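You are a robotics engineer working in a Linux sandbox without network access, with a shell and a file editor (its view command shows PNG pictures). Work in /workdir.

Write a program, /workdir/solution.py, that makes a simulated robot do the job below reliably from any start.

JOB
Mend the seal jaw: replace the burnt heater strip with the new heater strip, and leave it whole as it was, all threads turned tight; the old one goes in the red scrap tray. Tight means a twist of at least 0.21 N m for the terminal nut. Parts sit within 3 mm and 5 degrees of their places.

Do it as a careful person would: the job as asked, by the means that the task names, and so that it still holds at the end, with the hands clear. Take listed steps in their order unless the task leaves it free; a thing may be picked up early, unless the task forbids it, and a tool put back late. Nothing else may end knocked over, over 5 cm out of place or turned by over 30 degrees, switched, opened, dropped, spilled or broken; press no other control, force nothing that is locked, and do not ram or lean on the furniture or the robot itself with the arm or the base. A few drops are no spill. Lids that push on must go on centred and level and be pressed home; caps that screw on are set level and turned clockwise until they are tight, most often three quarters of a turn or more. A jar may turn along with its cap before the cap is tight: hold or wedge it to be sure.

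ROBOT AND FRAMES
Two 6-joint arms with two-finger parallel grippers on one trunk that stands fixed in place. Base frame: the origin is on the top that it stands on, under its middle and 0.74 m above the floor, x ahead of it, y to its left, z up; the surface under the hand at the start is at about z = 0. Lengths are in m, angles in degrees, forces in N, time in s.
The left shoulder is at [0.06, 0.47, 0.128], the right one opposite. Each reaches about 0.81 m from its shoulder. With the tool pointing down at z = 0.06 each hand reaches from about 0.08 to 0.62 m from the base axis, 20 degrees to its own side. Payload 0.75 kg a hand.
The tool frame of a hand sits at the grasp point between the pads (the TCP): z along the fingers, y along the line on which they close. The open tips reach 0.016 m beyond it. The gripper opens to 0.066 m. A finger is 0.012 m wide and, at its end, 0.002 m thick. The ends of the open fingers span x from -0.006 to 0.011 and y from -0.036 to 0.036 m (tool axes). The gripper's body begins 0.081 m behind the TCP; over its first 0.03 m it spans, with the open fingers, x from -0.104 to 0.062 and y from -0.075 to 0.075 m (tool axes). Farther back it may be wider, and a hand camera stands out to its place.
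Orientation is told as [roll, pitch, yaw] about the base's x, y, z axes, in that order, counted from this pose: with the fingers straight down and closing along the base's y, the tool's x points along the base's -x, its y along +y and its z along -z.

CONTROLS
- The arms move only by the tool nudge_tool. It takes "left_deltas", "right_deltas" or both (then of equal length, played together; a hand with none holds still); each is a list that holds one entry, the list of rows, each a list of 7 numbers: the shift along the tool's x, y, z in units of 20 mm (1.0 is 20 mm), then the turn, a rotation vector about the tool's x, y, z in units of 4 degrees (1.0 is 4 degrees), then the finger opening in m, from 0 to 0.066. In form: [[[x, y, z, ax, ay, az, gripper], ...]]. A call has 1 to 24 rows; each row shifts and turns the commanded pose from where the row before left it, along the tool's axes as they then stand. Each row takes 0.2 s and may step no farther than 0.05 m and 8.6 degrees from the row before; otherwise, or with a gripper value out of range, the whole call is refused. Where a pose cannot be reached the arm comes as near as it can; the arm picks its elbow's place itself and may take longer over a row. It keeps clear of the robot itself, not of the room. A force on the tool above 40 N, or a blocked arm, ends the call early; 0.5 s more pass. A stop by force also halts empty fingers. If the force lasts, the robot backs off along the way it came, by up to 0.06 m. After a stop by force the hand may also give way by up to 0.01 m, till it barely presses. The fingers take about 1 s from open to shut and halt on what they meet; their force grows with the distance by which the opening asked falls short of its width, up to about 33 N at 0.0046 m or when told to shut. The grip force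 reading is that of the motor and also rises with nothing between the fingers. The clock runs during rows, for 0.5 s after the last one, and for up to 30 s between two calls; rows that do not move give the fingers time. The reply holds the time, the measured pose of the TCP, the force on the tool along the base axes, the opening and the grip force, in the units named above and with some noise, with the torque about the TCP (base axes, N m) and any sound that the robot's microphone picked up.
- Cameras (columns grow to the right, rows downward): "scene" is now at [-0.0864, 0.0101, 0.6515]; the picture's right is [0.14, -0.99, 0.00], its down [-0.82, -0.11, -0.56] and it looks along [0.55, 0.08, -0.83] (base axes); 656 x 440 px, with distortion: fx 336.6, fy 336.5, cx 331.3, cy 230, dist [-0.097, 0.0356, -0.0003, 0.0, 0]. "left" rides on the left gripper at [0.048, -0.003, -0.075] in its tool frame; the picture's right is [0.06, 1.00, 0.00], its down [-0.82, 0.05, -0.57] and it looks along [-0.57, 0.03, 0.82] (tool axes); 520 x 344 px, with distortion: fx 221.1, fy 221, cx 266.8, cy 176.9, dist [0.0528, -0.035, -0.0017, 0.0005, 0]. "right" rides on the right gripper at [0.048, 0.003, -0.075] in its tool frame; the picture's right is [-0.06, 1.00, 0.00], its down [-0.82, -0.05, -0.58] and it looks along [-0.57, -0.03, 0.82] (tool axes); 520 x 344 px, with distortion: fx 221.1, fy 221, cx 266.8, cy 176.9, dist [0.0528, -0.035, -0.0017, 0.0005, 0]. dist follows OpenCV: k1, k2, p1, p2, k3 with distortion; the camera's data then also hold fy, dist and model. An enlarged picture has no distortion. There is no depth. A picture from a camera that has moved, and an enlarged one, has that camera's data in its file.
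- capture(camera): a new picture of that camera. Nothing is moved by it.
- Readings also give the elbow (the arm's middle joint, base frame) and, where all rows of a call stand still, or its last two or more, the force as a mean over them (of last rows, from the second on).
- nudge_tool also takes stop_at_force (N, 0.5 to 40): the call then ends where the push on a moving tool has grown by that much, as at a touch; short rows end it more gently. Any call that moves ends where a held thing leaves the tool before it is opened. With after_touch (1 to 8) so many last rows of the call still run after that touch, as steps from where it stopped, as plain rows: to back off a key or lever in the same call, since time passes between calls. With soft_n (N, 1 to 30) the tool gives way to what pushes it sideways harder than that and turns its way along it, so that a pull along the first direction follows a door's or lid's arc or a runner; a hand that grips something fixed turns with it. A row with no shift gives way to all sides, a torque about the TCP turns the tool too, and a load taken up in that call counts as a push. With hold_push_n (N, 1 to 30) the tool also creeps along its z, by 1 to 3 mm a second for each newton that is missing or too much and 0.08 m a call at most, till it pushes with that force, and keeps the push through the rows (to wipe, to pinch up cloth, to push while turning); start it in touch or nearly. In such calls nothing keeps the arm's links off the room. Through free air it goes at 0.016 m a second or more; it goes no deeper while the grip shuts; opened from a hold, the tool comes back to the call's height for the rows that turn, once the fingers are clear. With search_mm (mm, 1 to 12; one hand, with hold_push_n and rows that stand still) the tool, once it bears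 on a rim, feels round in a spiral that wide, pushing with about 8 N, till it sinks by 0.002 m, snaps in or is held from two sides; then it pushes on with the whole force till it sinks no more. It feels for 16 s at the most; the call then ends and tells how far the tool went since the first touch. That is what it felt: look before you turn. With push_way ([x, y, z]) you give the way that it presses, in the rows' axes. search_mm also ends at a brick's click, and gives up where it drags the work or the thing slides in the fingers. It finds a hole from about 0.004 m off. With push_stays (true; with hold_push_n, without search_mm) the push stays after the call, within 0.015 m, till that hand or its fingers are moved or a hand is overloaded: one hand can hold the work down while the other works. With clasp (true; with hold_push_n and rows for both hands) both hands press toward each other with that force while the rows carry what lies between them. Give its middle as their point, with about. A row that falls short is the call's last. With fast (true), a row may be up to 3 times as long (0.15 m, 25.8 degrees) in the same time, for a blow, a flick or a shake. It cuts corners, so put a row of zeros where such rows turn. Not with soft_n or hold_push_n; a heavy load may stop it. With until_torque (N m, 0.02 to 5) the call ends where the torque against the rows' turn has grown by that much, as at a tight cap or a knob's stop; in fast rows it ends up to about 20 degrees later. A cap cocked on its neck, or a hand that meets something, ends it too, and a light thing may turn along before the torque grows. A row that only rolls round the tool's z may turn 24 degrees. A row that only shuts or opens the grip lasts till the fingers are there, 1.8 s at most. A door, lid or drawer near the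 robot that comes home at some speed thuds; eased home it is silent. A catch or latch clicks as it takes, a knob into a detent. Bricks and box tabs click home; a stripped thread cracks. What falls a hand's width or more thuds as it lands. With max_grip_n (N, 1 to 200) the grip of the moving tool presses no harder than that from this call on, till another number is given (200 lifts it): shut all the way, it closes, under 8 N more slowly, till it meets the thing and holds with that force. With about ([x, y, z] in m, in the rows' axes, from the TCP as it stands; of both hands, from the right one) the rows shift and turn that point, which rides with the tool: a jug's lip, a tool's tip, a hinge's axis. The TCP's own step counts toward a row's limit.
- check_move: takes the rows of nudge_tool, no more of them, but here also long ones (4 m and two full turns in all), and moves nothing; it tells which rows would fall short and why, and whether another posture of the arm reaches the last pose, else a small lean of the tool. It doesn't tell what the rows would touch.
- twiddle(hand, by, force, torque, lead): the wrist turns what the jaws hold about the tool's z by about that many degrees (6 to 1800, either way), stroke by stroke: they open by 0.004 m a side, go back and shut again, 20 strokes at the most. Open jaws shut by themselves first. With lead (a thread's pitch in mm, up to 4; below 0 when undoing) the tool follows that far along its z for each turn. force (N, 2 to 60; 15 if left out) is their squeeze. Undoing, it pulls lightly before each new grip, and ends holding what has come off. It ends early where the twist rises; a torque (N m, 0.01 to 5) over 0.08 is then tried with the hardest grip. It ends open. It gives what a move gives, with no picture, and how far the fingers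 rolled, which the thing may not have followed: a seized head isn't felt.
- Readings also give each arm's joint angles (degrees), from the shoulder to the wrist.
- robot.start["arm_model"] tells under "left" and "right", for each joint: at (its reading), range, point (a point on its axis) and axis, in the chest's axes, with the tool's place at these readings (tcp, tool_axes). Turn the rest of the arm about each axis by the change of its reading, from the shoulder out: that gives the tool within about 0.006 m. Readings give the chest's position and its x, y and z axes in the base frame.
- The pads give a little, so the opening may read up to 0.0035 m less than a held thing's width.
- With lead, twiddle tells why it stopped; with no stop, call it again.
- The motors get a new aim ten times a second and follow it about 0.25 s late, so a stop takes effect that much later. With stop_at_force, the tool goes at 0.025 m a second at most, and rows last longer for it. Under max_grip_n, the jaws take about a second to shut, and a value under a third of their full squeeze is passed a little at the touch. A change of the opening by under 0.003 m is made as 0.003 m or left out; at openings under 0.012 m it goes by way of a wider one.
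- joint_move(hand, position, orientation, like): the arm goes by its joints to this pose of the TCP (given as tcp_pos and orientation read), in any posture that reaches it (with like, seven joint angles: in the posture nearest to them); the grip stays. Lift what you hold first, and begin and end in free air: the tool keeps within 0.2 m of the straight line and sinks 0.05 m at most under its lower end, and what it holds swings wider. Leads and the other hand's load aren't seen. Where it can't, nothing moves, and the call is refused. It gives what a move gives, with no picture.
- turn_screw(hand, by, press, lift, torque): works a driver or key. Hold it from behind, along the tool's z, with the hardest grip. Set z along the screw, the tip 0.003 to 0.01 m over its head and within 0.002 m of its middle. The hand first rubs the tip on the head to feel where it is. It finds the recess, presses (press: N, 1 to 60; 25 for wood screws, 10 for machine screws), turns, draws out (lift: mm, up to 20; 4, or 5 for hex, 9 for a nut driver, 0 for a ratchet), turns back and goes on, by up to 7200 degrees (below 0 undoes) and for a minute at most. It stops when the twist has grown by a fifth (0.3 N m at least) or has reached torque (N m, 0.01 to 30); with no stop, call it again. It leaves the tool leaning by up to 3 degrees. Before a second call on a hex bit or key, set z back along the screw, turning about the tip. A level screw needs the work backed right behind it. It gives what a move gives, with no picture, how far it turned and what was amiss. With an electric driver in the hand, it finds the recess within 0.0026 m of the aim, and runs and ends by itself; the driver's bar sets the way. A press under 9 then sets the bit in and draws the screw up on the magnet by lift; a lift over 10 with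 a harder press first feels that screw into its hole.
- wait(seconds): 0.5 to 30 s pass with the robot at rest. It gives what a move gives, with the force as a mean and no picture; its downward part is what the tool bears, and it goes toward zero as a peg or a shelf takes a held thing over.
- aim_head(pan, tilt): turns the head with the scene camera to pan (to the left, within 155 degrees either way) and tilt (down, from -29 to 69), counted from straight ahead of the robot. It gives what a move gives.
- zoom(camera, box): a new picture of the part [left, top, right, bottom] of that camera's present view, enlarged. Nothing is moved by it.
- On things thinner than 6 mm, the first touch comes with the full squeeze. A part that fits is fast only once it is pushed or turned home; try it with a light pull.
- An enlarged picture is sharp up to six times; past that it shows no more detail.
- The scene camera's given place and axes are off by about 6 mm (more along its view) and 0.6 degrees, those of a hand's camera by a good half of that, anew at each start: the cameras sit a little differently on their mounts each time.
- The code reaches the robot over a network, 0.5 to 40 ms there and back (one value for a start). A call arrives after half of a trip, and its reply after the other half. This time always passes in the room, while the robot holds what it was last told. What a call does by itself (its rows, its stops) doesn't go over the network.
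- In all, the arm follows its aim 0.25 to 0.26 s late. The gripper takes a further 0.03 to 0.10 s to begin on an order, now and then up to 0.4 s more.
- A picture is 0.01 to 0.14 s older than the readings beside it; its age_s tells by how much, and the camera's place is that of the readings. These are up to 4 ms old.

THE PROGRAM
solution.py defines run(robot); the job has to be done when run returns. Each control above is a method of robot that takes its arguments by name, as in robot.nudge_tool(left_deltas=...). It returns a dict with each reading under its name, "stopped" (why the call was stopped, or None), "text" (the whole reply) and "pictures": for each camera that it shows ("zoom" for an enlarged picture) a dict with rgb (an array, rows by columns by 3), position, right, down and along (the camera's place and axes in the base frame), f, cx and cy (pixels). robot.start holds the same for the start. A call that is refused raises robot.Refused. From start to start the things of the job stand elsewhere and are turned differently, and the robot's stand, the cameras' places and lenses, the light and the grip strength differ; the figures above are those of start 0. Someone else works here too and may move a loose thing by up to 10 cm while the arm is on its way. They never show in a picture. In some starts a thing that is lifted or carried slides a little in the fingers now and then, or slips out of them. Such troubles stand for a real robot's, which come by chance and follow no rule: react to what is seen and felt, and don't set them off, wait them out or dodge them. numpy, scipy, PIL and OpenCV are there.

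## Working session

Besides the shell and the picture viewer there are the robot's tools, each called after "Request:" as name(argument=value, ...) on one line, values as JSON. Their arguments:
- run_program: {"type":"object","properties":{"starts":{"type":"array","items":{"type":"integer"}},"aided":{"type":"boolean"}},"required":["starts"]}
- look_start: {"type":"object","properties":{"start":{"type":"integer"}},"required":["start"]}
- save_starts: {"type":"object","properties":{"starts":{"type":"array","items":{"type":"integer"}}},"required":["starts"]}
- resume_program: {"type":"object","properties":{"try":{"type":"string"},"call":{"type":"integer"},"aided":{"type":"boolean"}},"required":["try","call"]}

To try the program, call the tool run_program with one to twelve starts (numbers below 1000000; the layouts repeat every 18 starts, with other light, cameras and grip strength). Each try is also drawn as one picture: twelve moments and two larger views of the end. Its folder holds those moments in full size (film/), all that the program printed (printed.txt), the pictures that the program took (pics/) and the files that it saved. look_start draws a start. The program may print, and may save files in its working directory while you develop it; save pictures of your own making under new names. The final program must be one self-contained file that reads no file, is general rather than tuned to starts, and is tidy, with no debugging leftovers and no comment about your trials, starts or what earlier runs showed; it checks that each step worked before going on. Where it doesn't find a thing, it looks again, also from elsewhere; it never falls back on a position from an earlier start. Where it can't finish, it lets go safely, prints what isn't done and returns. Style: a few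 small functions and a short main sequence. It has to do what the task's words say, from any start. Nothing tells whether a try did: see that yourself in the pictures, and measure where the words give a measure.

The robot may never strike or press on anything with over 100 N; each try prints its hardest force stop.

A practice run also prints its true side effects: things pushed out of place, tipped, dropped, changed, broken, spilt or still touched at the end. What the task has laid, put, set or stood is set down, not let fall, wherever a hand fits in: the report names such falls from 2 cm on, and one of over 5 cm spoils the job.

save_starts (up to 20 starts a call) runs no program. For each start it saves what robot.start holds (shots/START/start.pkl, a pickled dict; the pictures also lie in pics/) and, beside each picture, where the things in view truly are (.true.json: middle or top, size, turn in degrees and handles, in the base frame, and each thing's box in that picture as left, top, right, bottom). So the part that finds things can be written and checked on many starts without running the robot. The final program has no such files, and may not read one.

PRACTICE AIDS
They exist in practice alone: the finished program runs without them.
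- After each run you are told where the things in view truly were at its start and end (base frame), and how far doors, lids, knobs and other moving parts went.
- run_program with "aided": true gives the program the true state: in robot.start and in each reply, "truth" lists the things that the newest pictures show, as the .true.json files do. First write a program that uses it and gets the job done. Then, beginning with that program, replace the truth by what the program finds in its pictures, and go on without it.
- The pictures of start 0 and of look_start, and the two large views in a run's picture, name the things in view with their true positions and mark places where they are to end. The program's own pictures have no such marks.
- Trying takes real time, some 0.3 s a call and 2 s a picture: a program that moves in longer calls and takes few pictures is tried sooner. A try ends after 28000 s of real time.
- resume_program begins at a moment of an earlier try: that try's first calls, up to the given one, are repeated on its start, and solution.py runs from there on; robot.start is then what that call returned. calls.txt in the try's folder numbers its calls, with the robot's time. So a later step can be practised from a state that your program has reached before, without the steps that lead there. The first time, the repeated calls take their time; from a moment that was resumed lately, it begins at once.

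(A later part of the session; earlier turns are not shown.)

```bash
cd /workdir; python3 -c "
import pickle
from PIL import Image
d=pickle.load(open('runs/005_start4/log.pkl','rb'))
L=d['log']
for i,e in enumerate(L):
    t=e['last']['text']
    if len(t.split('\n'))>21: print(i,[l for l in t.split('\n') if not l.startswith(('left_','right_','chest','head'))], e['last']['left_joint angles'])
print(L[5]['read']['text'])
d=pickle.load(open('runs/005_start7/log.pkl','rb'))
L=d['log']
W=Image.new('RGB',(520*4,344*4))
for k,i in enumerate([0,2,4,6,11,12,15,16,19,20,21,22,23,24,25,32]):
    W.paste(Image.fromarray(L[i]['pic']['rgb']),(520*(k%4),344*(k//4)))
W.save('pics/m.png')
"
```

```text
2 ['time: 5.7', "right joints allow a turn about the tool's z of: [110.0, -230.0]"] [29.8, -26.3, 0.0, 111.3, 0.3, 94.7, 29.9]
3 ['time: 7.0', "right joints allow a turn about the tool's z of: [110.0, -230.0]"] [29.8, -26.3, 0.0, 111.3, 0.3, 94.7, 29.9]
4 ['time: 8.2', "right joints allow a turn about the tool's z of: [110.0, -230.0]"] [29.8, -26.4, 0.0, 111.3, 0.3, 94.8, 29.9]
5 ['time: 9.3', "right joints allow a turn about the tool's z of: [110.0, -230.0]"] [29.8, -26.4, 0.0, 111.4, 0.3, 94.8, 29.9]
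6 ['time: 9.3', "right joints allow a turn about the tool's z of: [110.0, -230.0]"] [29.8, -26.4, 0.0, 111.4, 0.3, 94.8, 29.9]
7 ['time: 10.5', "right joints allow a turn about the tool's z of: [110.0, -230.0]"] [29.8, -26.4, 0.0, 111.4, 0.3, 94.8, 29.9]
8 ['time: 11.7', "right joints allow a turn about the tool's z of: [110.0, -230.0]"] [29.8, -26.4, 0.0, 111.4, 0.3, 94.8, 29.9]
9 ['time: 12.8', "right joints allow a turn about the tool's z of: [110.0, -230.0]"] [29.8, -26.4, 0.0, 111.4, 0.3, 94.8, 29.9]
10 ['time: 12.8', "right joints allow a turn about the tool's z of: [110.0, -230.0]"] [29.8, -26.4, 0.0, 111.4, 0.3, 94.8, 29.9]
11 ['time: 15.0', "right joints allow a turn about the tool's z of: [160.0, -190.0]"] [29.8, -26.4, 0.0, 111.4, 0.4, 94.8, 29.9]
12 ['time: 17.2', "right joints allow a turn about the tool's z of: [200.0, -140.0]"] [29.8, -26.5, 0.0, 111.5, 0.4, 94.8, 29.9]
13 ['time: 18.5', "right joints allow a turn about the tool's z of: [200.0, -140.0]"] [29.8, -26.5, 0.0, 111.5, 0.4, 94.8, 29.9]
14 ['time: 19.7', "right joints allow a turn about the tool's z of: [200.0, -150.0]"] [29.8, -26.5, 0.0, 111.5, 0.4, 94.8, 29.9]
15 ['time: 20.8', "right joints allow a turn about the tool's z of: [200.0, -150.0]"] [29.8, -26.5, 0.0, 111.5, 0.4, 94.8, 29.9]
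16 ['time: 20.8', "right joints allow a turn about the tool's z of: [200.0, -150.0]"] [29.8, -26.5, 0.0, 111.5, 0.4, 94.8, 29.9]
17 ['time: 22.0', "right joints allow a turn about the tool's z of: [200.0, -150.0]"] [29.8, -26.5, 0.0, 111.5, 0.4, 94.8, 29.9]
18 ['time: 24.1', "right joints allow a turn about the tool's z of: [150.0, -190.0]"] [29.8, -26.5, 0.0, 111.5, 0.4, 94.8, 29.9]
19 ['time: 26.3', "right joints allow a turn about the tool's z of: [100.0, -240.0]"] [29.8, -26.5, 0.0, 111.5, 0.4, 94.8, 29.9]
20 ['time: 27.7', "right joints allow a turn about the tool's z of: [100.0, -240.0]"] [29.7, -26.5, 0.0, 111.5, 0.4, 94.9, 29.9]
21 ['time: 29.0', "right joints allow a turn about the tool's z of: [90.0, -250.0]"] [29.7, -26.6, 0.0, 111.5, 0.4, 94.9, 29.9]
22 ['time: 29.8', "right hand out of reach, approached as far as the arm can: row 1 (row 1: the arm would meet the robot's body; short by 0.015 m and 5.0 degrees)", "right joints allow a turn about the tool's z of: [90.0, -250.0]"] [29.7, -26.6, 0.0, 111.5, 0.4, 94.9, 29.9]
23 ['time: 29.8', "right hand out of reach, approached as far as the arm can: row 1 (row 1: the arm would meet the robot's body; short by 0.015 m and 5.0 degrees)", "right joints allow a turn about the tool's z of: [90.0, -250.0]"] [29.7, -26.6, 0.0, 111.5, 0.4, 94.9, 29.9]
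24 ['time: 31.9', "right joints allow a turn about the tool's z of: [70.0, -270.0]"] [29.7, -26.6, 0.0, 111.5, 0.4, 94.9, 29.9]
25 ['time: 34.1', "right joints allow a turn about the tool's z of: [30.0, -320.0]"] [29.7, -26.6, 0.0, 111.5, 0.4, 94.9, 29.9]
26 ['time: 35.5', "right joints allow a turn about the tool's z of: [30.0, -310.0]"] [29.7, -26.6, 0.0, 111.6, 0.4, 94.9, 29.9]
27 ['time: 38.6', "right joints allow a turn about the tool's z of: [120.0, -220.0]"] [29.7, -26.6, 0.0, 111.6, 0.4, 94.9, 29.9]
28 ['time: 42.9', "left joints allow a turn about the tool's z of: [240.0, -110.0]"] [65.6, 19.9, 0.0, 67.7, -0.1, 92.3, 65.6]
29 ['time: 44.2', "left joints allow a turn about the tool's z of: [240.0, -110.0]"] [65.6, 20.8, 0.0, 77.1, -0.1, 81.6, 65.7]
30 ['time: 45.4', "left joints allow a turn about the tool's z of: [240.0, -100.0]"] [69.3, 20.6, 0.0, 83.8, -0.2, 76.6, 69.3]
31 ['time: 46.5', "left joints allow a turn about the tool's z of: [240.0, -110.0]"] [65.7, 22.0, 0.0, 82.0, -0.2, 76.2, 66.1]
32 ['time: 46.5', "left joints allow a turn about the tool's z of: [240.0, -110.0]"] [65.7, 22.0, 0.0, 82.0, -0.2, 76.2, 66.1]
33 ['time: 47.7', "left joints allow a turn about the tool's z of: [240.0, -100.0]"] [66.1, 23.7, 0.0, 79.2, -0.2, 77.0, 66.2]
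34 ['time: 48.9', "left joints allow a turn about the tool's z of: [240.0, -110.0]"] [65.4, 21.9, 0.0, 83.7, -0.2, 75.4, 65.5]
35 ['time: 50.0', "left joints allow a turn about the tool's z of: [240.0, -110.0]"] [65.5, 22.1, 0.0, 81.8, -0.2, 76.0, 65.7]
36 ['time: 50.0', "left joints allow a turn about the tool's z of: [240.0, -110.0]"] [65.5, 22.1, 0.0, 81.8, -0.2, 76.0, 65.7]
37 ['time: 52.2', "left joints allow a turn about the tool's z of: [190.0, -150.0]"] [65.5, 22.1, 0.0, 81.8, -0.2, 76.0, 20.9]
38 ['time: 54.4', "left joints allow a turn about the tool's z of: [150.0, -200.0]"] [65.6, 22.1, 0.0, 80.4, -0.3, 77.9, -24.1]
39 ['time: 55.7', "left joints allow a turn about the tool's z of: [150.0, -190.0]"] [68.4, 33.7, 0.0, 60.8, -0.3, 85.4, -21.8]
40 ['time: 56.9', "left joints allow a turn about the tool's z of: [150.0, -190.0]"] [70.1, 45.1, 0.0, 40.1, -0.3, 94.7, -20.2]
41 ['time: 58.0', "left joints allow a turn about the tool's z of: [150.0, -190.0]"] [70.1, 45.4, 0.0, 46.7, -0.3, 88.0, -20.2]
42 ['time: 58.0', "left joints allow a turn about the tool's z of: [150.0, -190.0]"] [70.1, 45.4, 0.0, 46.7, -0.3, 88.0, -20.2]
43 ['time: 59.2', "left joints allow a turn about the tool's z of: [150.0, -190.0]"] [70.1, 45.2, 0.0, 41.2, -0.3, 94.1, -20.2]
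44 ['time: 61.4', "left joints allow a turn about the tool's z of: [200.0, -150.0]"] [70.1, 45.4, 0.0, 40.1, -0.4, 94.5, 24.7]
45 ['time: 63.5', "left joints allow a turn about the tool's z of: [240.0, -100.0]"] [71.8, 44.1, 0.0, 44.6, -0.4, 92.3, 71.7]
46 ['time: 64.9', "left joints allow a turn about the tool's z of: [250.0, -100.0]"] [76.2, 40.9, 0.0, 54.4, -0.4, 85.8, 75.9]
47 ['time: 65.9', "left hand out of reach, approached as far as the arm can: row 1 (row 1: the arm would meet the robot's body; short by 0.022 m and 4.0 degrees)", "left joints allow a turn about the tool's z of: [250.0, -90.0]"] [76.6, 36.0, 0.0, 62.9, -3.5, 81.5, 77.1]
48 ['time: 66.7', "left hand out of reach, approached as far as the arm can: row 1 (row 1: the arm would meet the robot's body; short by 0.015 m and 5.0 degrees)", "left joints allow a turn about the tool's z of: [250.0, -90.0]"] [76.6, 35.9, 0.0, 63.1, -3.5, 81.4, 77.1]
49 ['time: 66.7', "left hand out of reach, approached as far as the arm can: row 1 (row 1: the arm would meet the robot's body; short by 0.015 m and 5.0 degrees)", "left joints allow a turn about the tool's z of: [250.0, -90.0]"] [76.6, 35.9, 0.0, 63.1, -3.5, 81.4, 77.1]
50 ['time: 68.2', 'left hand out of reach, approached as far as the arm can: row 4 (row 4: the arm is stretched; short by 0.003 m and 1.0 degrees)', "left joints allow a turn about the tool's z of: [270.0, -70.0]"] [68.4, 56.1, 0.0, 16.6, 11.4, 113.5, 97.7]
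51 ['time: 68.9', 'left hand out of reach, approached as far as the arm can: row 1 (row 1: the arm is stretched; short by 0.009 m and 6.0 degrees)', "left joints allow a turn about the tool's z of: [270.0, -70.0]"] [68.4, 56.1, 0.0, 18.0, 11.5, 112.5, 98.6]
52 ['time: 70.3', "left joints allow a turn about the tool's z of: [260.0, -80.0]"] [63.8, 47.6, 0.0, 42.6, 10.4, 98.1, 91.4]
53 ['time: 72.7', 'left hand out of reach, approached as far as the arm can: row 9 (row 9: the arm is stretched; short by 0.004 m and 3.0 degrees)', "left joints allow a turn about the tool's z of: [200.0, -150.0]"] [59.0, 54.5, 0.0, 16.2, 10.8, 116.9, 23.9]
taken
```

View /workdir/pics/m.png

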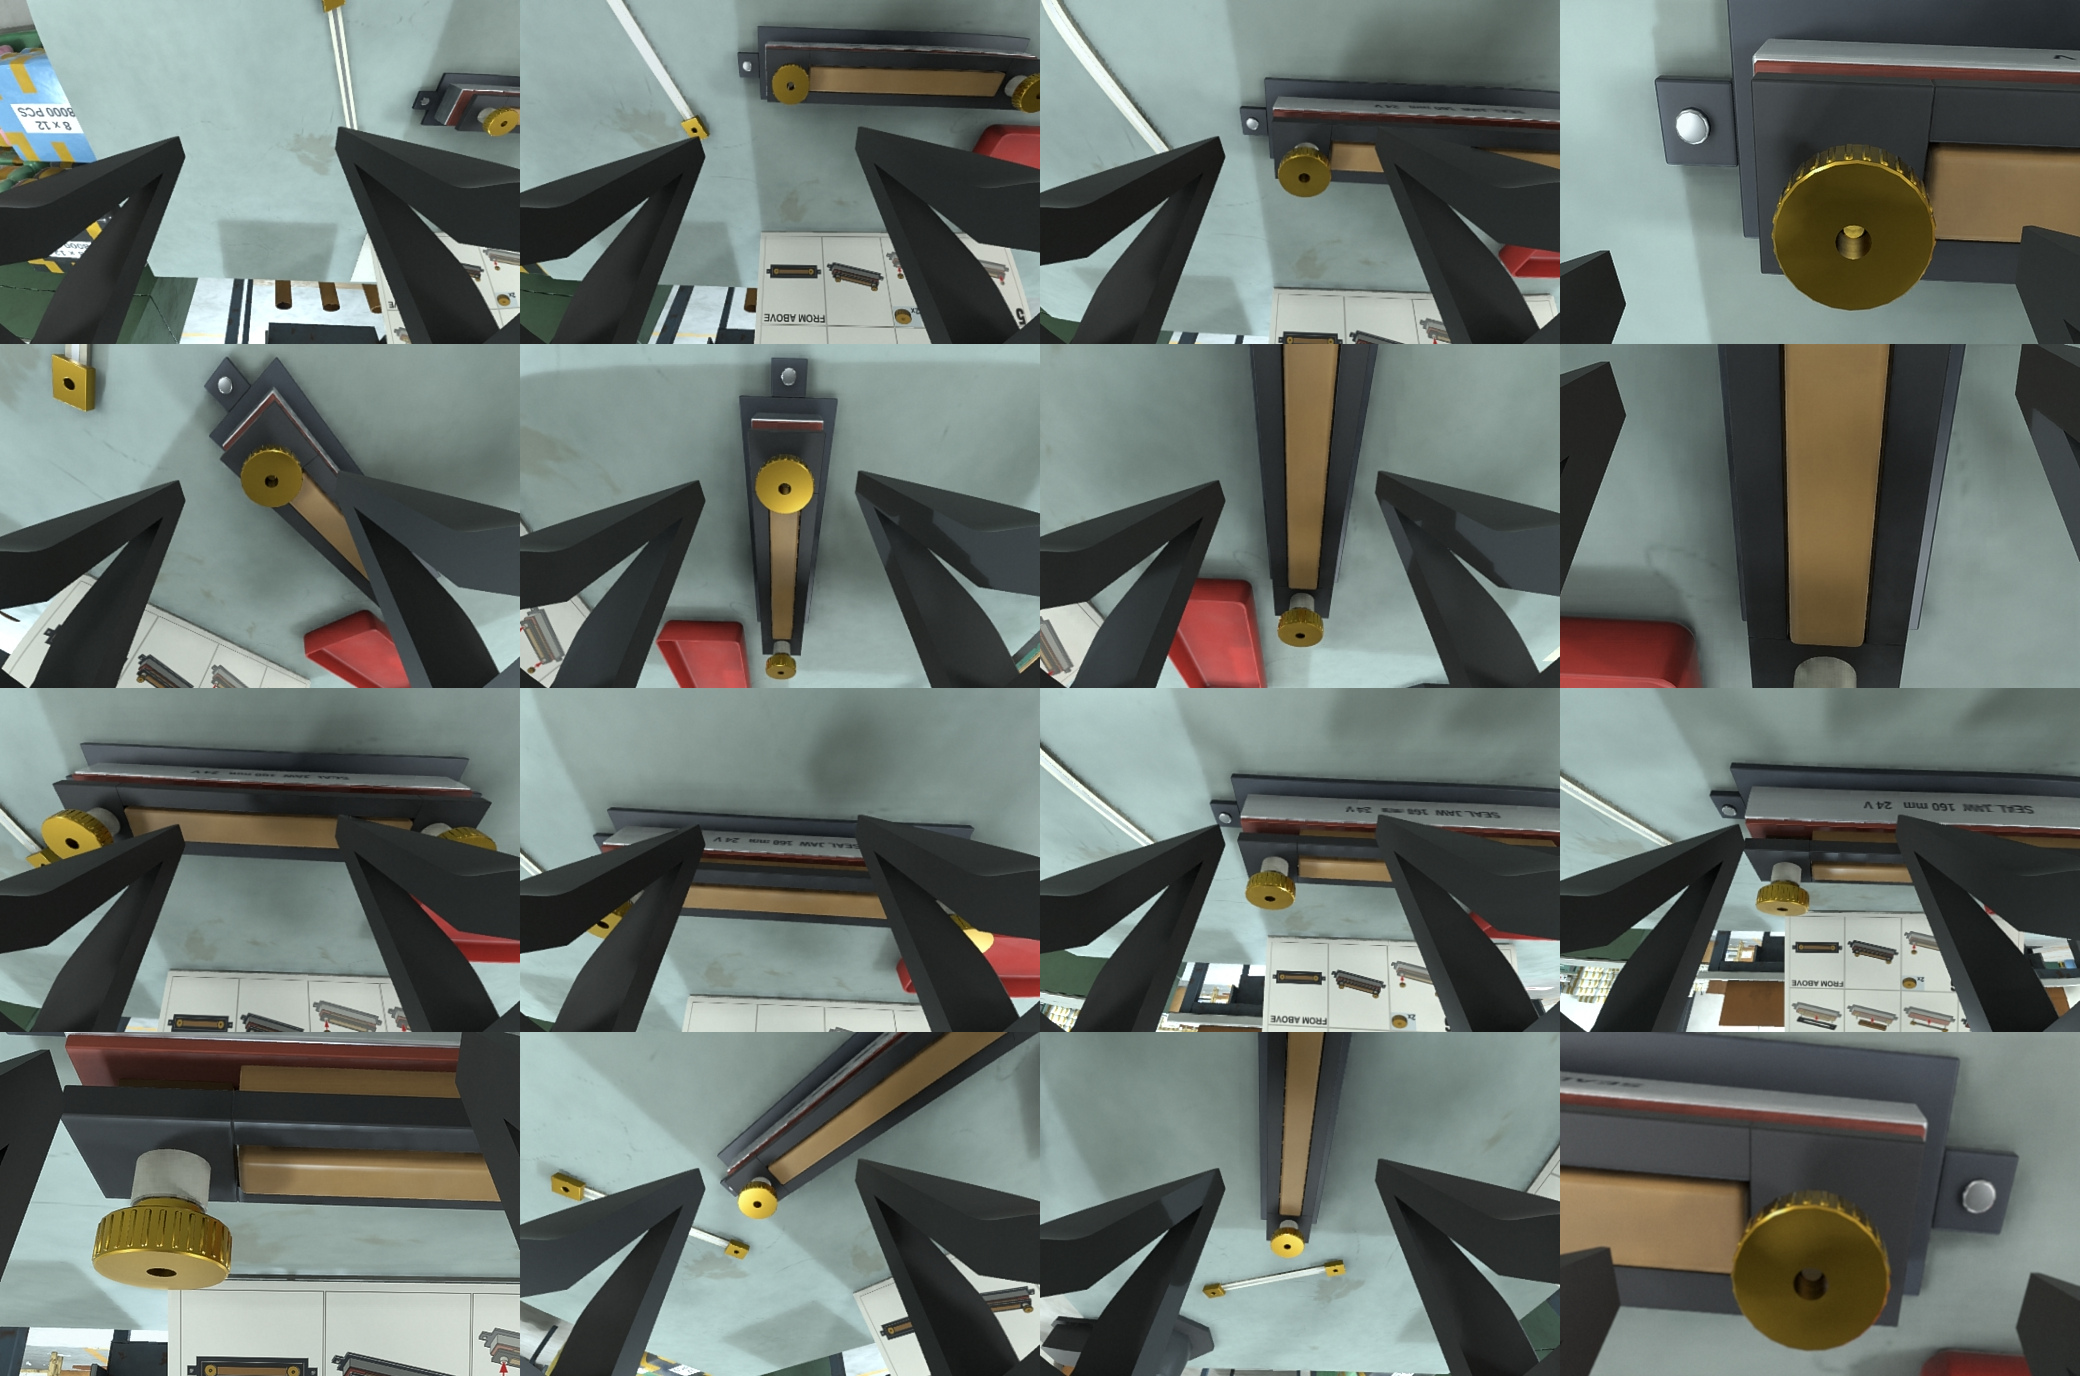

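```bash
cd /workdir
cat > dev/geo.py <<'EOF'
import cv2
import numpy as np
from scipy.spatial import ConvexHull
from scipy.spatial.transform import Rotation

# ---------------------------------------------------------------- poses (4 x 4, in mm)


def pose(at=(0, 0, 0), turn=(0, 0, 0)):
    """The pose with this origin and this rotation vector (degrees)."""
    T = np.eye(4)
    T[:3, :3] = Rotation.from_rotvec(np.array(turn, float), degrees=True).as_matrix()
    T[:3, 3] = at
    return T


def turn_of(T):
    return Rotation.from_matrix(T[:3, :3]).as_rotvec(degrees=True)


def carry(T, points):
    return np.asarray(points) @ T[:3, :3].T + T[:3, 3]


def unit(v):
    return v / (np.linalg.norm(v, axis=-1, keepdims=True) + 1e-12)


inv, norm = np.linalg.inv, np.linalg.norm
EOF
cat > dev/shapes.py <<'EOF'
# ---------------------------------------------------------------- shapes of the things

PAINTS = dict(table=(150, 165, 155), plate=(62, 66, 76), body=(135, 135, 135), rubber=(115, 48, 42),
              frame=(46, 47, 50), cover=(170, 128, 78), brass=(160, 122, 28), hole=(50, 36, 10),
              ceramic=(160, 160, 152), steel=(165, 165, 170), mica=(205, 198, 180), soot=(60, 50, 42),
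              tray=(170, 45, 45), finger=(30, 30, 30), unknown=(1, 1, 1))
PAINT = {name: k for k, name in enumerate(PAINTS)}


class Solid:
    """A convex piece of one colour: its bounding planes and points along its edges."""

    def __init__(self, corners, paint):
        corners = np.array(corners, float)
        self.paint = PAINT[paint]
        planes = ConvexHull(corners).equations
        self.planes = planes[np.unique(planes.round(4) + 0.0, axis=0, return_index=True)[1]]
        on = (abs(corners @ self.planes[:, :3].T + self.planes[:, 3]) < 1e-3).astype(int)
        points, ways = [], []
        for a, b in zip(*np.nonzero(np.triu(on @ on.T >= 2, 1))):
            n = int(np.ceil(norm(corners[b] - corners[a]) / 2))
            points += [corners[a] + (corners[b] - corners[a]) * (k + 0.5) / n for k in range(n)]
            ways += [(corners[b] - corners[a]) / n] * n
        self.points, self.ways = np.array(points), np.array(ways)


def box(x, y, z, paint):
    """A box; x and y are half sizes or (from, to)."""
    x, y = [(-v, v) if np.isscalar(v) else v for v in (x, y)]
    return Solid([(a, b, c) for a in x for b in y for c in z], paint)


def disc(radius, z, paint, y=0, top=None):
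    """An upright cylinder, or a cone that narrows to the radius top."""
    turns = np.arange(24) * np.pi / 12
    return Solid([(r * np.cos(a), y + r * np.sin(a), h) for a in turns
                  for r, h in zip((radius, top or radius), z)], paint)

EOF
cat > dev/vision.py <<'EOF'
# ---------------------------------------------------------------- fitting shapes to pictures

def tones(rgb):
    """Brightness and two hues, on a logarithmic scale so that steps do not depend on the light."""
    mix = np.array([[0.35, 0.55, 0.1], [1.3, -1.3, 0], [0.5, 0.5, -1]], np.float32)
    return np.log(np.asarray(rgb, np.float32) + 14) @ mix.T


TONES = tones(list(PAINTS.values()))


class View:
    """A picture with its lens."""

    def __init__(self, picture):
        self.rgb = np.asarray(picture["rgb"], np.float32)
        self.f = np.array([picture["f"], picture.get("fy", picture["f"])])
        self.centre = np.array([picture["cx"], picture["cy"]])
        self.dist = np.array(picture.get("dist", np.zeros(5)), float)
        self.told = pose(np.array(picture["position"]) * 1000)
        axes = np.array([picture["right"], picture["down"], picture["along"]]).T
        self.told[:3, :3] = Rotation.from_matrix(axes).as_matrix()
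        self.tones = tones(self.rgb)

    def pixels(self, points):
        """Where points given in the camera's axes appear."""
        x, y = (points[..., :2] / np.maximum(points[..., 2:], 1)).T
        k1, k2, p1, p2, k3 = self.dist
        r = np.minimum(x * x + y * y, 2.0)
        scale = 1 + r * (k1 + r * (k2 + r * k3))
        bent = [x * scale + 2 * p1 * x * y + p2 * (r + 2 * x * x),
                y * scale + 2 * p2 * x * y + p1 * (r + 2 * y * y)]
        return np.array(bent).T * self.f + self.centre

    def rays(self, pixels):
        lens = np.array([[self.f[0], 0, self.centre[0]], [0, self.f[1], self.centre[1]], [0, 0, 1]])
        flat = cv2.undistortPoints(np.array(pixels, float).reshape(-1, 1, 2), lens, self.dist)[:, 0]
        return np.c_[flat, np.ones(len(flat))]

    def shows(self, points, margin=4):
        at = self.pixels(points)
        inside = (at > margin).all(-1) & (at < np.array(self.rgb.shape[1::-1]) - 1 - margin).all(-1)
        return inside & (points[..., 2] > 20) & (norm(points[..., :2], axis=-1) < 1.1 * points[..., 2])


def sample(image, at):
    at = np.ascontiguousarray(at, np.float32)
    return cv2.remap(image, at, None, cv2.INTER_LINEAR, borderMode=cv2.BORDER_REPLICATE)


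def cast(rays, things):
    """Depth and paint of what each ray from the camera meets first; things are (shape, pose)."""
    depth, paint = np.full(len(rays), 1e4), np.full(len(rays), PAINT["table"])
    for shape, T in things:
        back = inv(T)
        local = (rays @ back[:3, :3].T).astype(np.float32)
        for solid in shape:
            normals = solid.planes[:, :3].astype(np.float32)
            rate = normals @ local.T + np.float32(1e-9)
            t = -(normals @ back[:3, 3] + solid.planes[:, 3]).astype(np.float32)[:, None] / rate
            enter, leave = np.where(rate < 0, t, -1e9).max(0), np.where(rate > 0, t, 1e9).min(0)
            hit = (enter < leave) & (enter > 0) & (enter < depth)
            depth[hit], paint[hit] = enter[hit], solid.paint
    return depth, paint


def outline(view, sought, others):
    """The visible colour edges of the sought things: points, directions across them, steps of tone."""
    points = np.vstack([carry(T, s.points) for shape, T in sought for s in shape])
    ways = np.vstack([s.ways @ T[:3, :3].T for shape, T in sought for s in shape])
    keep = view.shows(points)
    points, ways = points[keep], ways[keep]
    along = view.pixels(points + ways / 2) - view.pixels(points - ways / 2)
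    aside = unit(np.cross(points, ways)) * points[:, 2:] / view.f[0]
    across = unit(along[:, ::-1] * [1, -1])
    across *= np.sign(((view.pixels(points + aside) - view.pixels(points)) * across).sum(1))[:, None]
    rays = np.vstack([points + aside * k for k in (0.15, -0.15, 2, -2)])
    depth, paint = (v.reshape(4, -1) for v in cast(unit(rays), sought + others))
    keep = (paint[0] != paint[1]) & (paint[0] == paint[2]) & (paint[1] == paint[3])
    keep &= (abs(depth[:2].min(0) - norm(points, axis=1)) < 1.5) & (paint != PAINT["unknown"]).all(0)
    step = TONES[paint[0]] - TONES[paint[1]]
    shiny = np.isin(paint[:2], [PAINT["brass"]]).any(0) & (paint[:2] != PAINT["hole"]).all(0)
    step[shiny, 0] *= 0.4
    keep &= norm(step, axis=1) > 0.3
    weight = np.minimum(norm(along, axis=1), 6) / 4
    return points[keep], across[keep], step[keep], weight[keep], paint[:2, keep]


def slopes(view, points, pivot):
    """How the points move in the picture with a shift (mm) and a turn (degrees) of the pivot."""
    local, here = carry(inv(pivot), points), view.pixels(points)
    moves = [pivot @ pose(d[:3], d[3:]) for d in np.eye(6) * 0.01]
    return here, np.stack([view.pixels(carry(M, local)) - here for M in moves], -1) / 0.01


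def agreement(view, at, across, step, blur):
    """0 to 1: how well the picture at these pixels shows the expected steps of tone."""
    image = cv2.GaussianBlur(view.tones, (0, 0), blur * 0.6)
    seen = sample(image, at + across * blur * 1.2) - sample(image, at - across * blur * 1.2)
    return np.tanh(np.maximum((seen * unit(step)).sum(-1), 0) / (0.5 * np.minimum(norm(step, axis=-1), 1)))


def search(view, sought, others, pivot, spread):
    """Coarse search for the motion of the pivot that lays the outline on the picture."""
    rng = np.random.default_rng(0)
    points, across, step, weight, _ = outline(view, sought, others)
    if len(points) < 12:
        return np.zeros(6)
    pick = rng.choice(len(points), 200, p=weight / weight.sum())
    here, slope = slopes(view, points[pick], pivot)
    tries = rng.normal(size=(3000, 6))
    reach = np.sqrt(((slope * spread) ** 2).sum((1, 2)).mean())
    for k in range(7):
        blur = max(reach * 0.25 * 0.62 ** k, 1.2)
        at = here + np.einsum("nij,mj->mni", slope * spread, tries)
        score = agreement(view, at, across[pick], step[pick], blur).mean(1) - 0.004 * (tries ** 2).sum(1)
        best = tries[np.argsort(-score)[:60]]
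        noise = rng.multivariate_normal(np.zeros(6), np.cov(best.T) * 0.5, 1200)
        tries = np.vstack([best, best[rng.integers(0, 60, 1200) * rng.integers(0, 2, 1200)] + noise])
    return best[0] * spread


def edge_offsets(view, here, across, step, reach):
    """How far across each outline point the picture's own edge lies, and how clear it is."""
    t = np.arange(-reach - 1, reach + 1.01, 0.5)
    along = across[:, ::-1] * [1, -1]
    at = here[:, None] + across[:, None] * t[:, None]
    rgb = sum(sample(view.rgb, at + along[:, None] * k) for k in (-1.5, -0.5, 0.5, 1.5)) / 4
    t = t[2:-2]
    rise = ((tones(rgb[:, 4:]) - tones(rgb[:, :-4])) * unit(step)[:, None]).sum(-1)
    clear = np.tanh(np.maximum(rise, 0) / (0.4 * np.minimum(norm(step, axis=1), 1))[:, None])
    slope = norm(rgb[:, 4:] - rgb[:, :-4], axis=-1)
    peak = np.zeros_like(clear, bool)
    peak[:, 1:-1] = (slope[:, 1:-1] >= slope[:, 2:]) & (slope[:, 1:-1] > slope[:, :-2])
    score = peak * clear * np.sqrt(slope) * np.exp(-0.5 * (t / reach) ** 2)
    k, n = np.clip(score.argmax(1), 1, len(t) - 2), np.arange(len(here))
    a, b, c = slope[n, k - 1], slope[n, k], slope[n, k + 1]
    return t[k] + 0.25 * np.clip((a - c) / np.minimum(a - 2 * b + c, -1e-6), -1, 1), (peak * clear)[n, k]


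def fit(views, sought, others, pivot, spread, coarse=True):
    """Moves the sought things as one until their outline lies on the pictures of one camera pose.

    All poses are in the camera's axes. spread is the doubt in the pivot's six freedoms. Returns the
    motion, the share of the outline that was found, and the covariance that is left.
    """
    spread = np.array(spread, float)
    x = search(views[0], sought, others, pivot, spread) if coarse else np.zeros(6)
    for reach in (6, 4, 3, 2.5):
        moved = pivot @ pose(x[:3], x[3:])
        rows = []
        for view in views:
            now = [(shape, moved @ inv(pivot) @ T) for shape, T in sought]
            points, across, step, weight, _ = outline(view, now, others)
            if len(points):
                here, slope = slopes(view, points, moved)
                off, clear = edge_offsets(view, here, across, step, reach)
                rows.append(np.c_[np.einsum("ni,nij->nj", across, slope), off, clear, weight])
        if not rows:
            return np.eye(4), 0.0, np.diag(spread ** 2)
        rows = np.vstack(rows)
        A, (off, clear, weight), dx = rows[:, :6], rows[:, 6:].T, np.zeros(6)
        for _ in range(6):
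            w = 0.5 * weight * clear / (1 + ((off - A @ dx) / (reach / 3.5)) ** 2) ** 2
            cov = inv(A.T * w @ A + np.diag(spread ** -2))
            dx = cov @ (A.T @ (w * off) - x / spread ** 2)
        step = pose(x[:3], x[3:]) @ pose(dx[:3], dx[3:])
        x = np.r_[step[:3, 3], turn_of(step)]
    share = np.average((abs(off - A @ dx) < 1.2) & (clear > 0.3), weights=weight)
    return pivot @ pose(x[:3], x[3:]) @ inv(pivot), share, cov

EOF
cat > dev/dbg.py <<'EOF'
def overlay(view, sought, others, scale=2, extra=None):
    im=cv2.resize(view.rgb.astype(np.uint8),None,fx=scale,fy=scale,interpolation=cv2.INTER_CUBIC)
    points, across, step, weight,_ = outline(view, sought, others)
    if len(points):
        here=view.pixels(points); off,clear=edge_offsets(view,here,across,step,2.5)
        for p,o,c in zip(here,off,clear):
            col=(0,255,0) if abs(o)<1.2 and c>0.3 else (255,0,255)
            q=(p+0.5)*scale-0.5
            cv2.circle(im,(int(round(q[0]*8)),int(round(q[1]*8))),8,col,-1,cv2.LINE_AA,3)
    if extra: cv2.putText(im,extra,(4,18),0,0.6,(255,255,0),2)
    return im
def sheet(ims,out,cols=3):
    h=max(i.shape[0] for i in ims); w=max(i.shape[1] for i in ims)
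    W=np.zeros((h*((len(ims)+cols-1)//cols),w*cols,3),np.uint8)
    for k,i in enumerate(ims): W[h*(k//cols):h*(k//cols)+i.shape[0],w*(k%cols):w*(k%cols)+i.shape[1]]=i
    cv2.imwrite(out,W[:,:,::-1])
np.set_printoptions(precision=2,suppress=True,linewidth=200)
def loadpic(path):
    import json
    d=json.load(open(path.replace('.png','.json'))); d['rgb']=cv2.imread(path)[:,:,::-1].copy(); return d
EOF
cat > dev/t1.py <<'EOF'
for f in ('geo','shapes','vision','dbg'): exec(open(f'/workdir/dev/{f}.py').read())
import pickle,time
D=dict(px=33,py=128,pz=6,tx=11,ty=150,bx=22,by=122,bz=33,rw=10,ry=84,nz=70,col=10,bolt=140,boltr=4,boltz=9,fx=22,fy=122,fw=10.5,fl=84.5,nr=15,br=9,hole=3,tz=6,rz=57)
def jaw(D):
    g=type('g',(),D)
    s=[box(g.px,g.py,(0,g.pz),'plate'),box(g.tx,g.ty,(0,g.tz),'plate'),box(g.bx,g.by,(g.pz,g.bz),'body'),box(g.bx,g.by,(g.bz,36),'rubber')]
    s+=[box(18,g.ry,(36,46),'cover'),box(g.rw,g.ry,(46,g.rz),'cover'),box(g.fx,g.fy,(46,54),'frame')]
    for y in (-1,1):
        s+=[disc(g.boltr,(g.tz,g.boltz),'steel',y*g.bolt),disc(g.br,(54,66),'ceramic',y*100),disc(g.col,(66,g.nz),'brass',y*100),disc(g.nr,(g.nz,81),'brass',y*100),disc(g.hole,(80,81.02),'hole',y*100)]
    return s
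def fingers(opening):
    return [Solid([(x,s*(opening/2+y),z) for x,y,z in [(9,-4,20),(-9,-4,20),(9,6,20),(-9,6,20),(20,-4,-65),(-28,-4,-65),(26,45,-50),(-28,45,-50)]],'unknown') for s in (-1,1)]
DOWN=np.diag([-1.,1,-1])
def tool(r,side):
    T=pose(np.array(r[side+'_tcp_pos'])*1000); T[:3,:3]=Rotation.from_euler('xyz',r[side+'_orientation'],degrees=True).as_matrix()@DOWN; return T
if __name__=='__main__':
    d=pickle.load(open('/workdir/runs/005_start7/log.pkl','rb')); J=pose(d['J']*1000); S=jaw(D); ims=[]
    for i in [2,4,6,12,15,19,22,23,24]:
        e=d['log'][i]; v=View(e['pic']); C=inv(v.told); T=C@tool(e['last'],e['cam'])
        t=time.time()
        oth=[(fingers(66),T)]
        M,share,cov=fit([v],[(S,C@J)],oth,T@pose([0,0,-100]),[5,5,5,2.5,2.5,2.5])
        E=inv(T)@inv(M)@T
        print(i,share,E[:3,3],turn_of(E),np.sqrt(np.diag(cov)),time.time()-t)
        ims.append(overlay(v,[(S,M@C@J)],oth,1.3,str(i)))
    sheet(ims,'/workdir/pics/m.png')
EOF
python3 dev/t1.py
```

```text
2 0.8117078816997217 [-4.2   1.57  6.32] [ 1.58 -1.54 -4.88] [2.36 2.21 1.86 0.53 0.51 0.17] 0.49512338638305664
4 0.7928247346452587 [-2.7   0.93  5.24] [ 1.46 -2.57 -5.2 ] [1.14 1.55 0.59 0.56 0.31 0.21] 0.4216127395629883
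6 0.6180420450260181 [-1.72 -2.08  3.52] [-3.5  -3.22 -5.98] [0.38 0.35 0.27 0.12 0.11 0.06] 0.40126895904541016
12 0.7008156042820949 [-0.86  2.    8.49] [ 2.37  0.82 -5.3 ] [0.45 0.74 0.54 0.23 0.16 0.1 ] 0.4772651195526123
15 0.8025467396607359 [1.79 2.24 9.01] [ 2.82 -0.45 -4.92] [1.8  0.47 0.44 0.18 0.34 0.08] 0.4015195369720459
19 0.8183529143228305 [-2.94  2.07  6.28] [ 1.76 -2.72 -4.82] [0.59 2.17 0.22 0.47 0.19 0.16] 0.47340965270996094
22 0.8368818048265575 [-4.86  2.58  7.48] [ 1.19 -2.7  -5.69] [0.9  1.26 0.32 0.45 0.31 0.16] 0.43122124671936035
23 0.6540590934931139 [-5.74  1.99 10.15] [ 0.97 -3.27 -5.74] [0.34 1.18 0.32 0.4  0.16 0.26] 0.3750145435333252
24 0.8833711655722107 [-2.51  3.44  4.92] [ 0.04 -3.08 -4.83] [1.92 1.7  0.68 0.43 0.43 0.21] 0.38188648223876953
```

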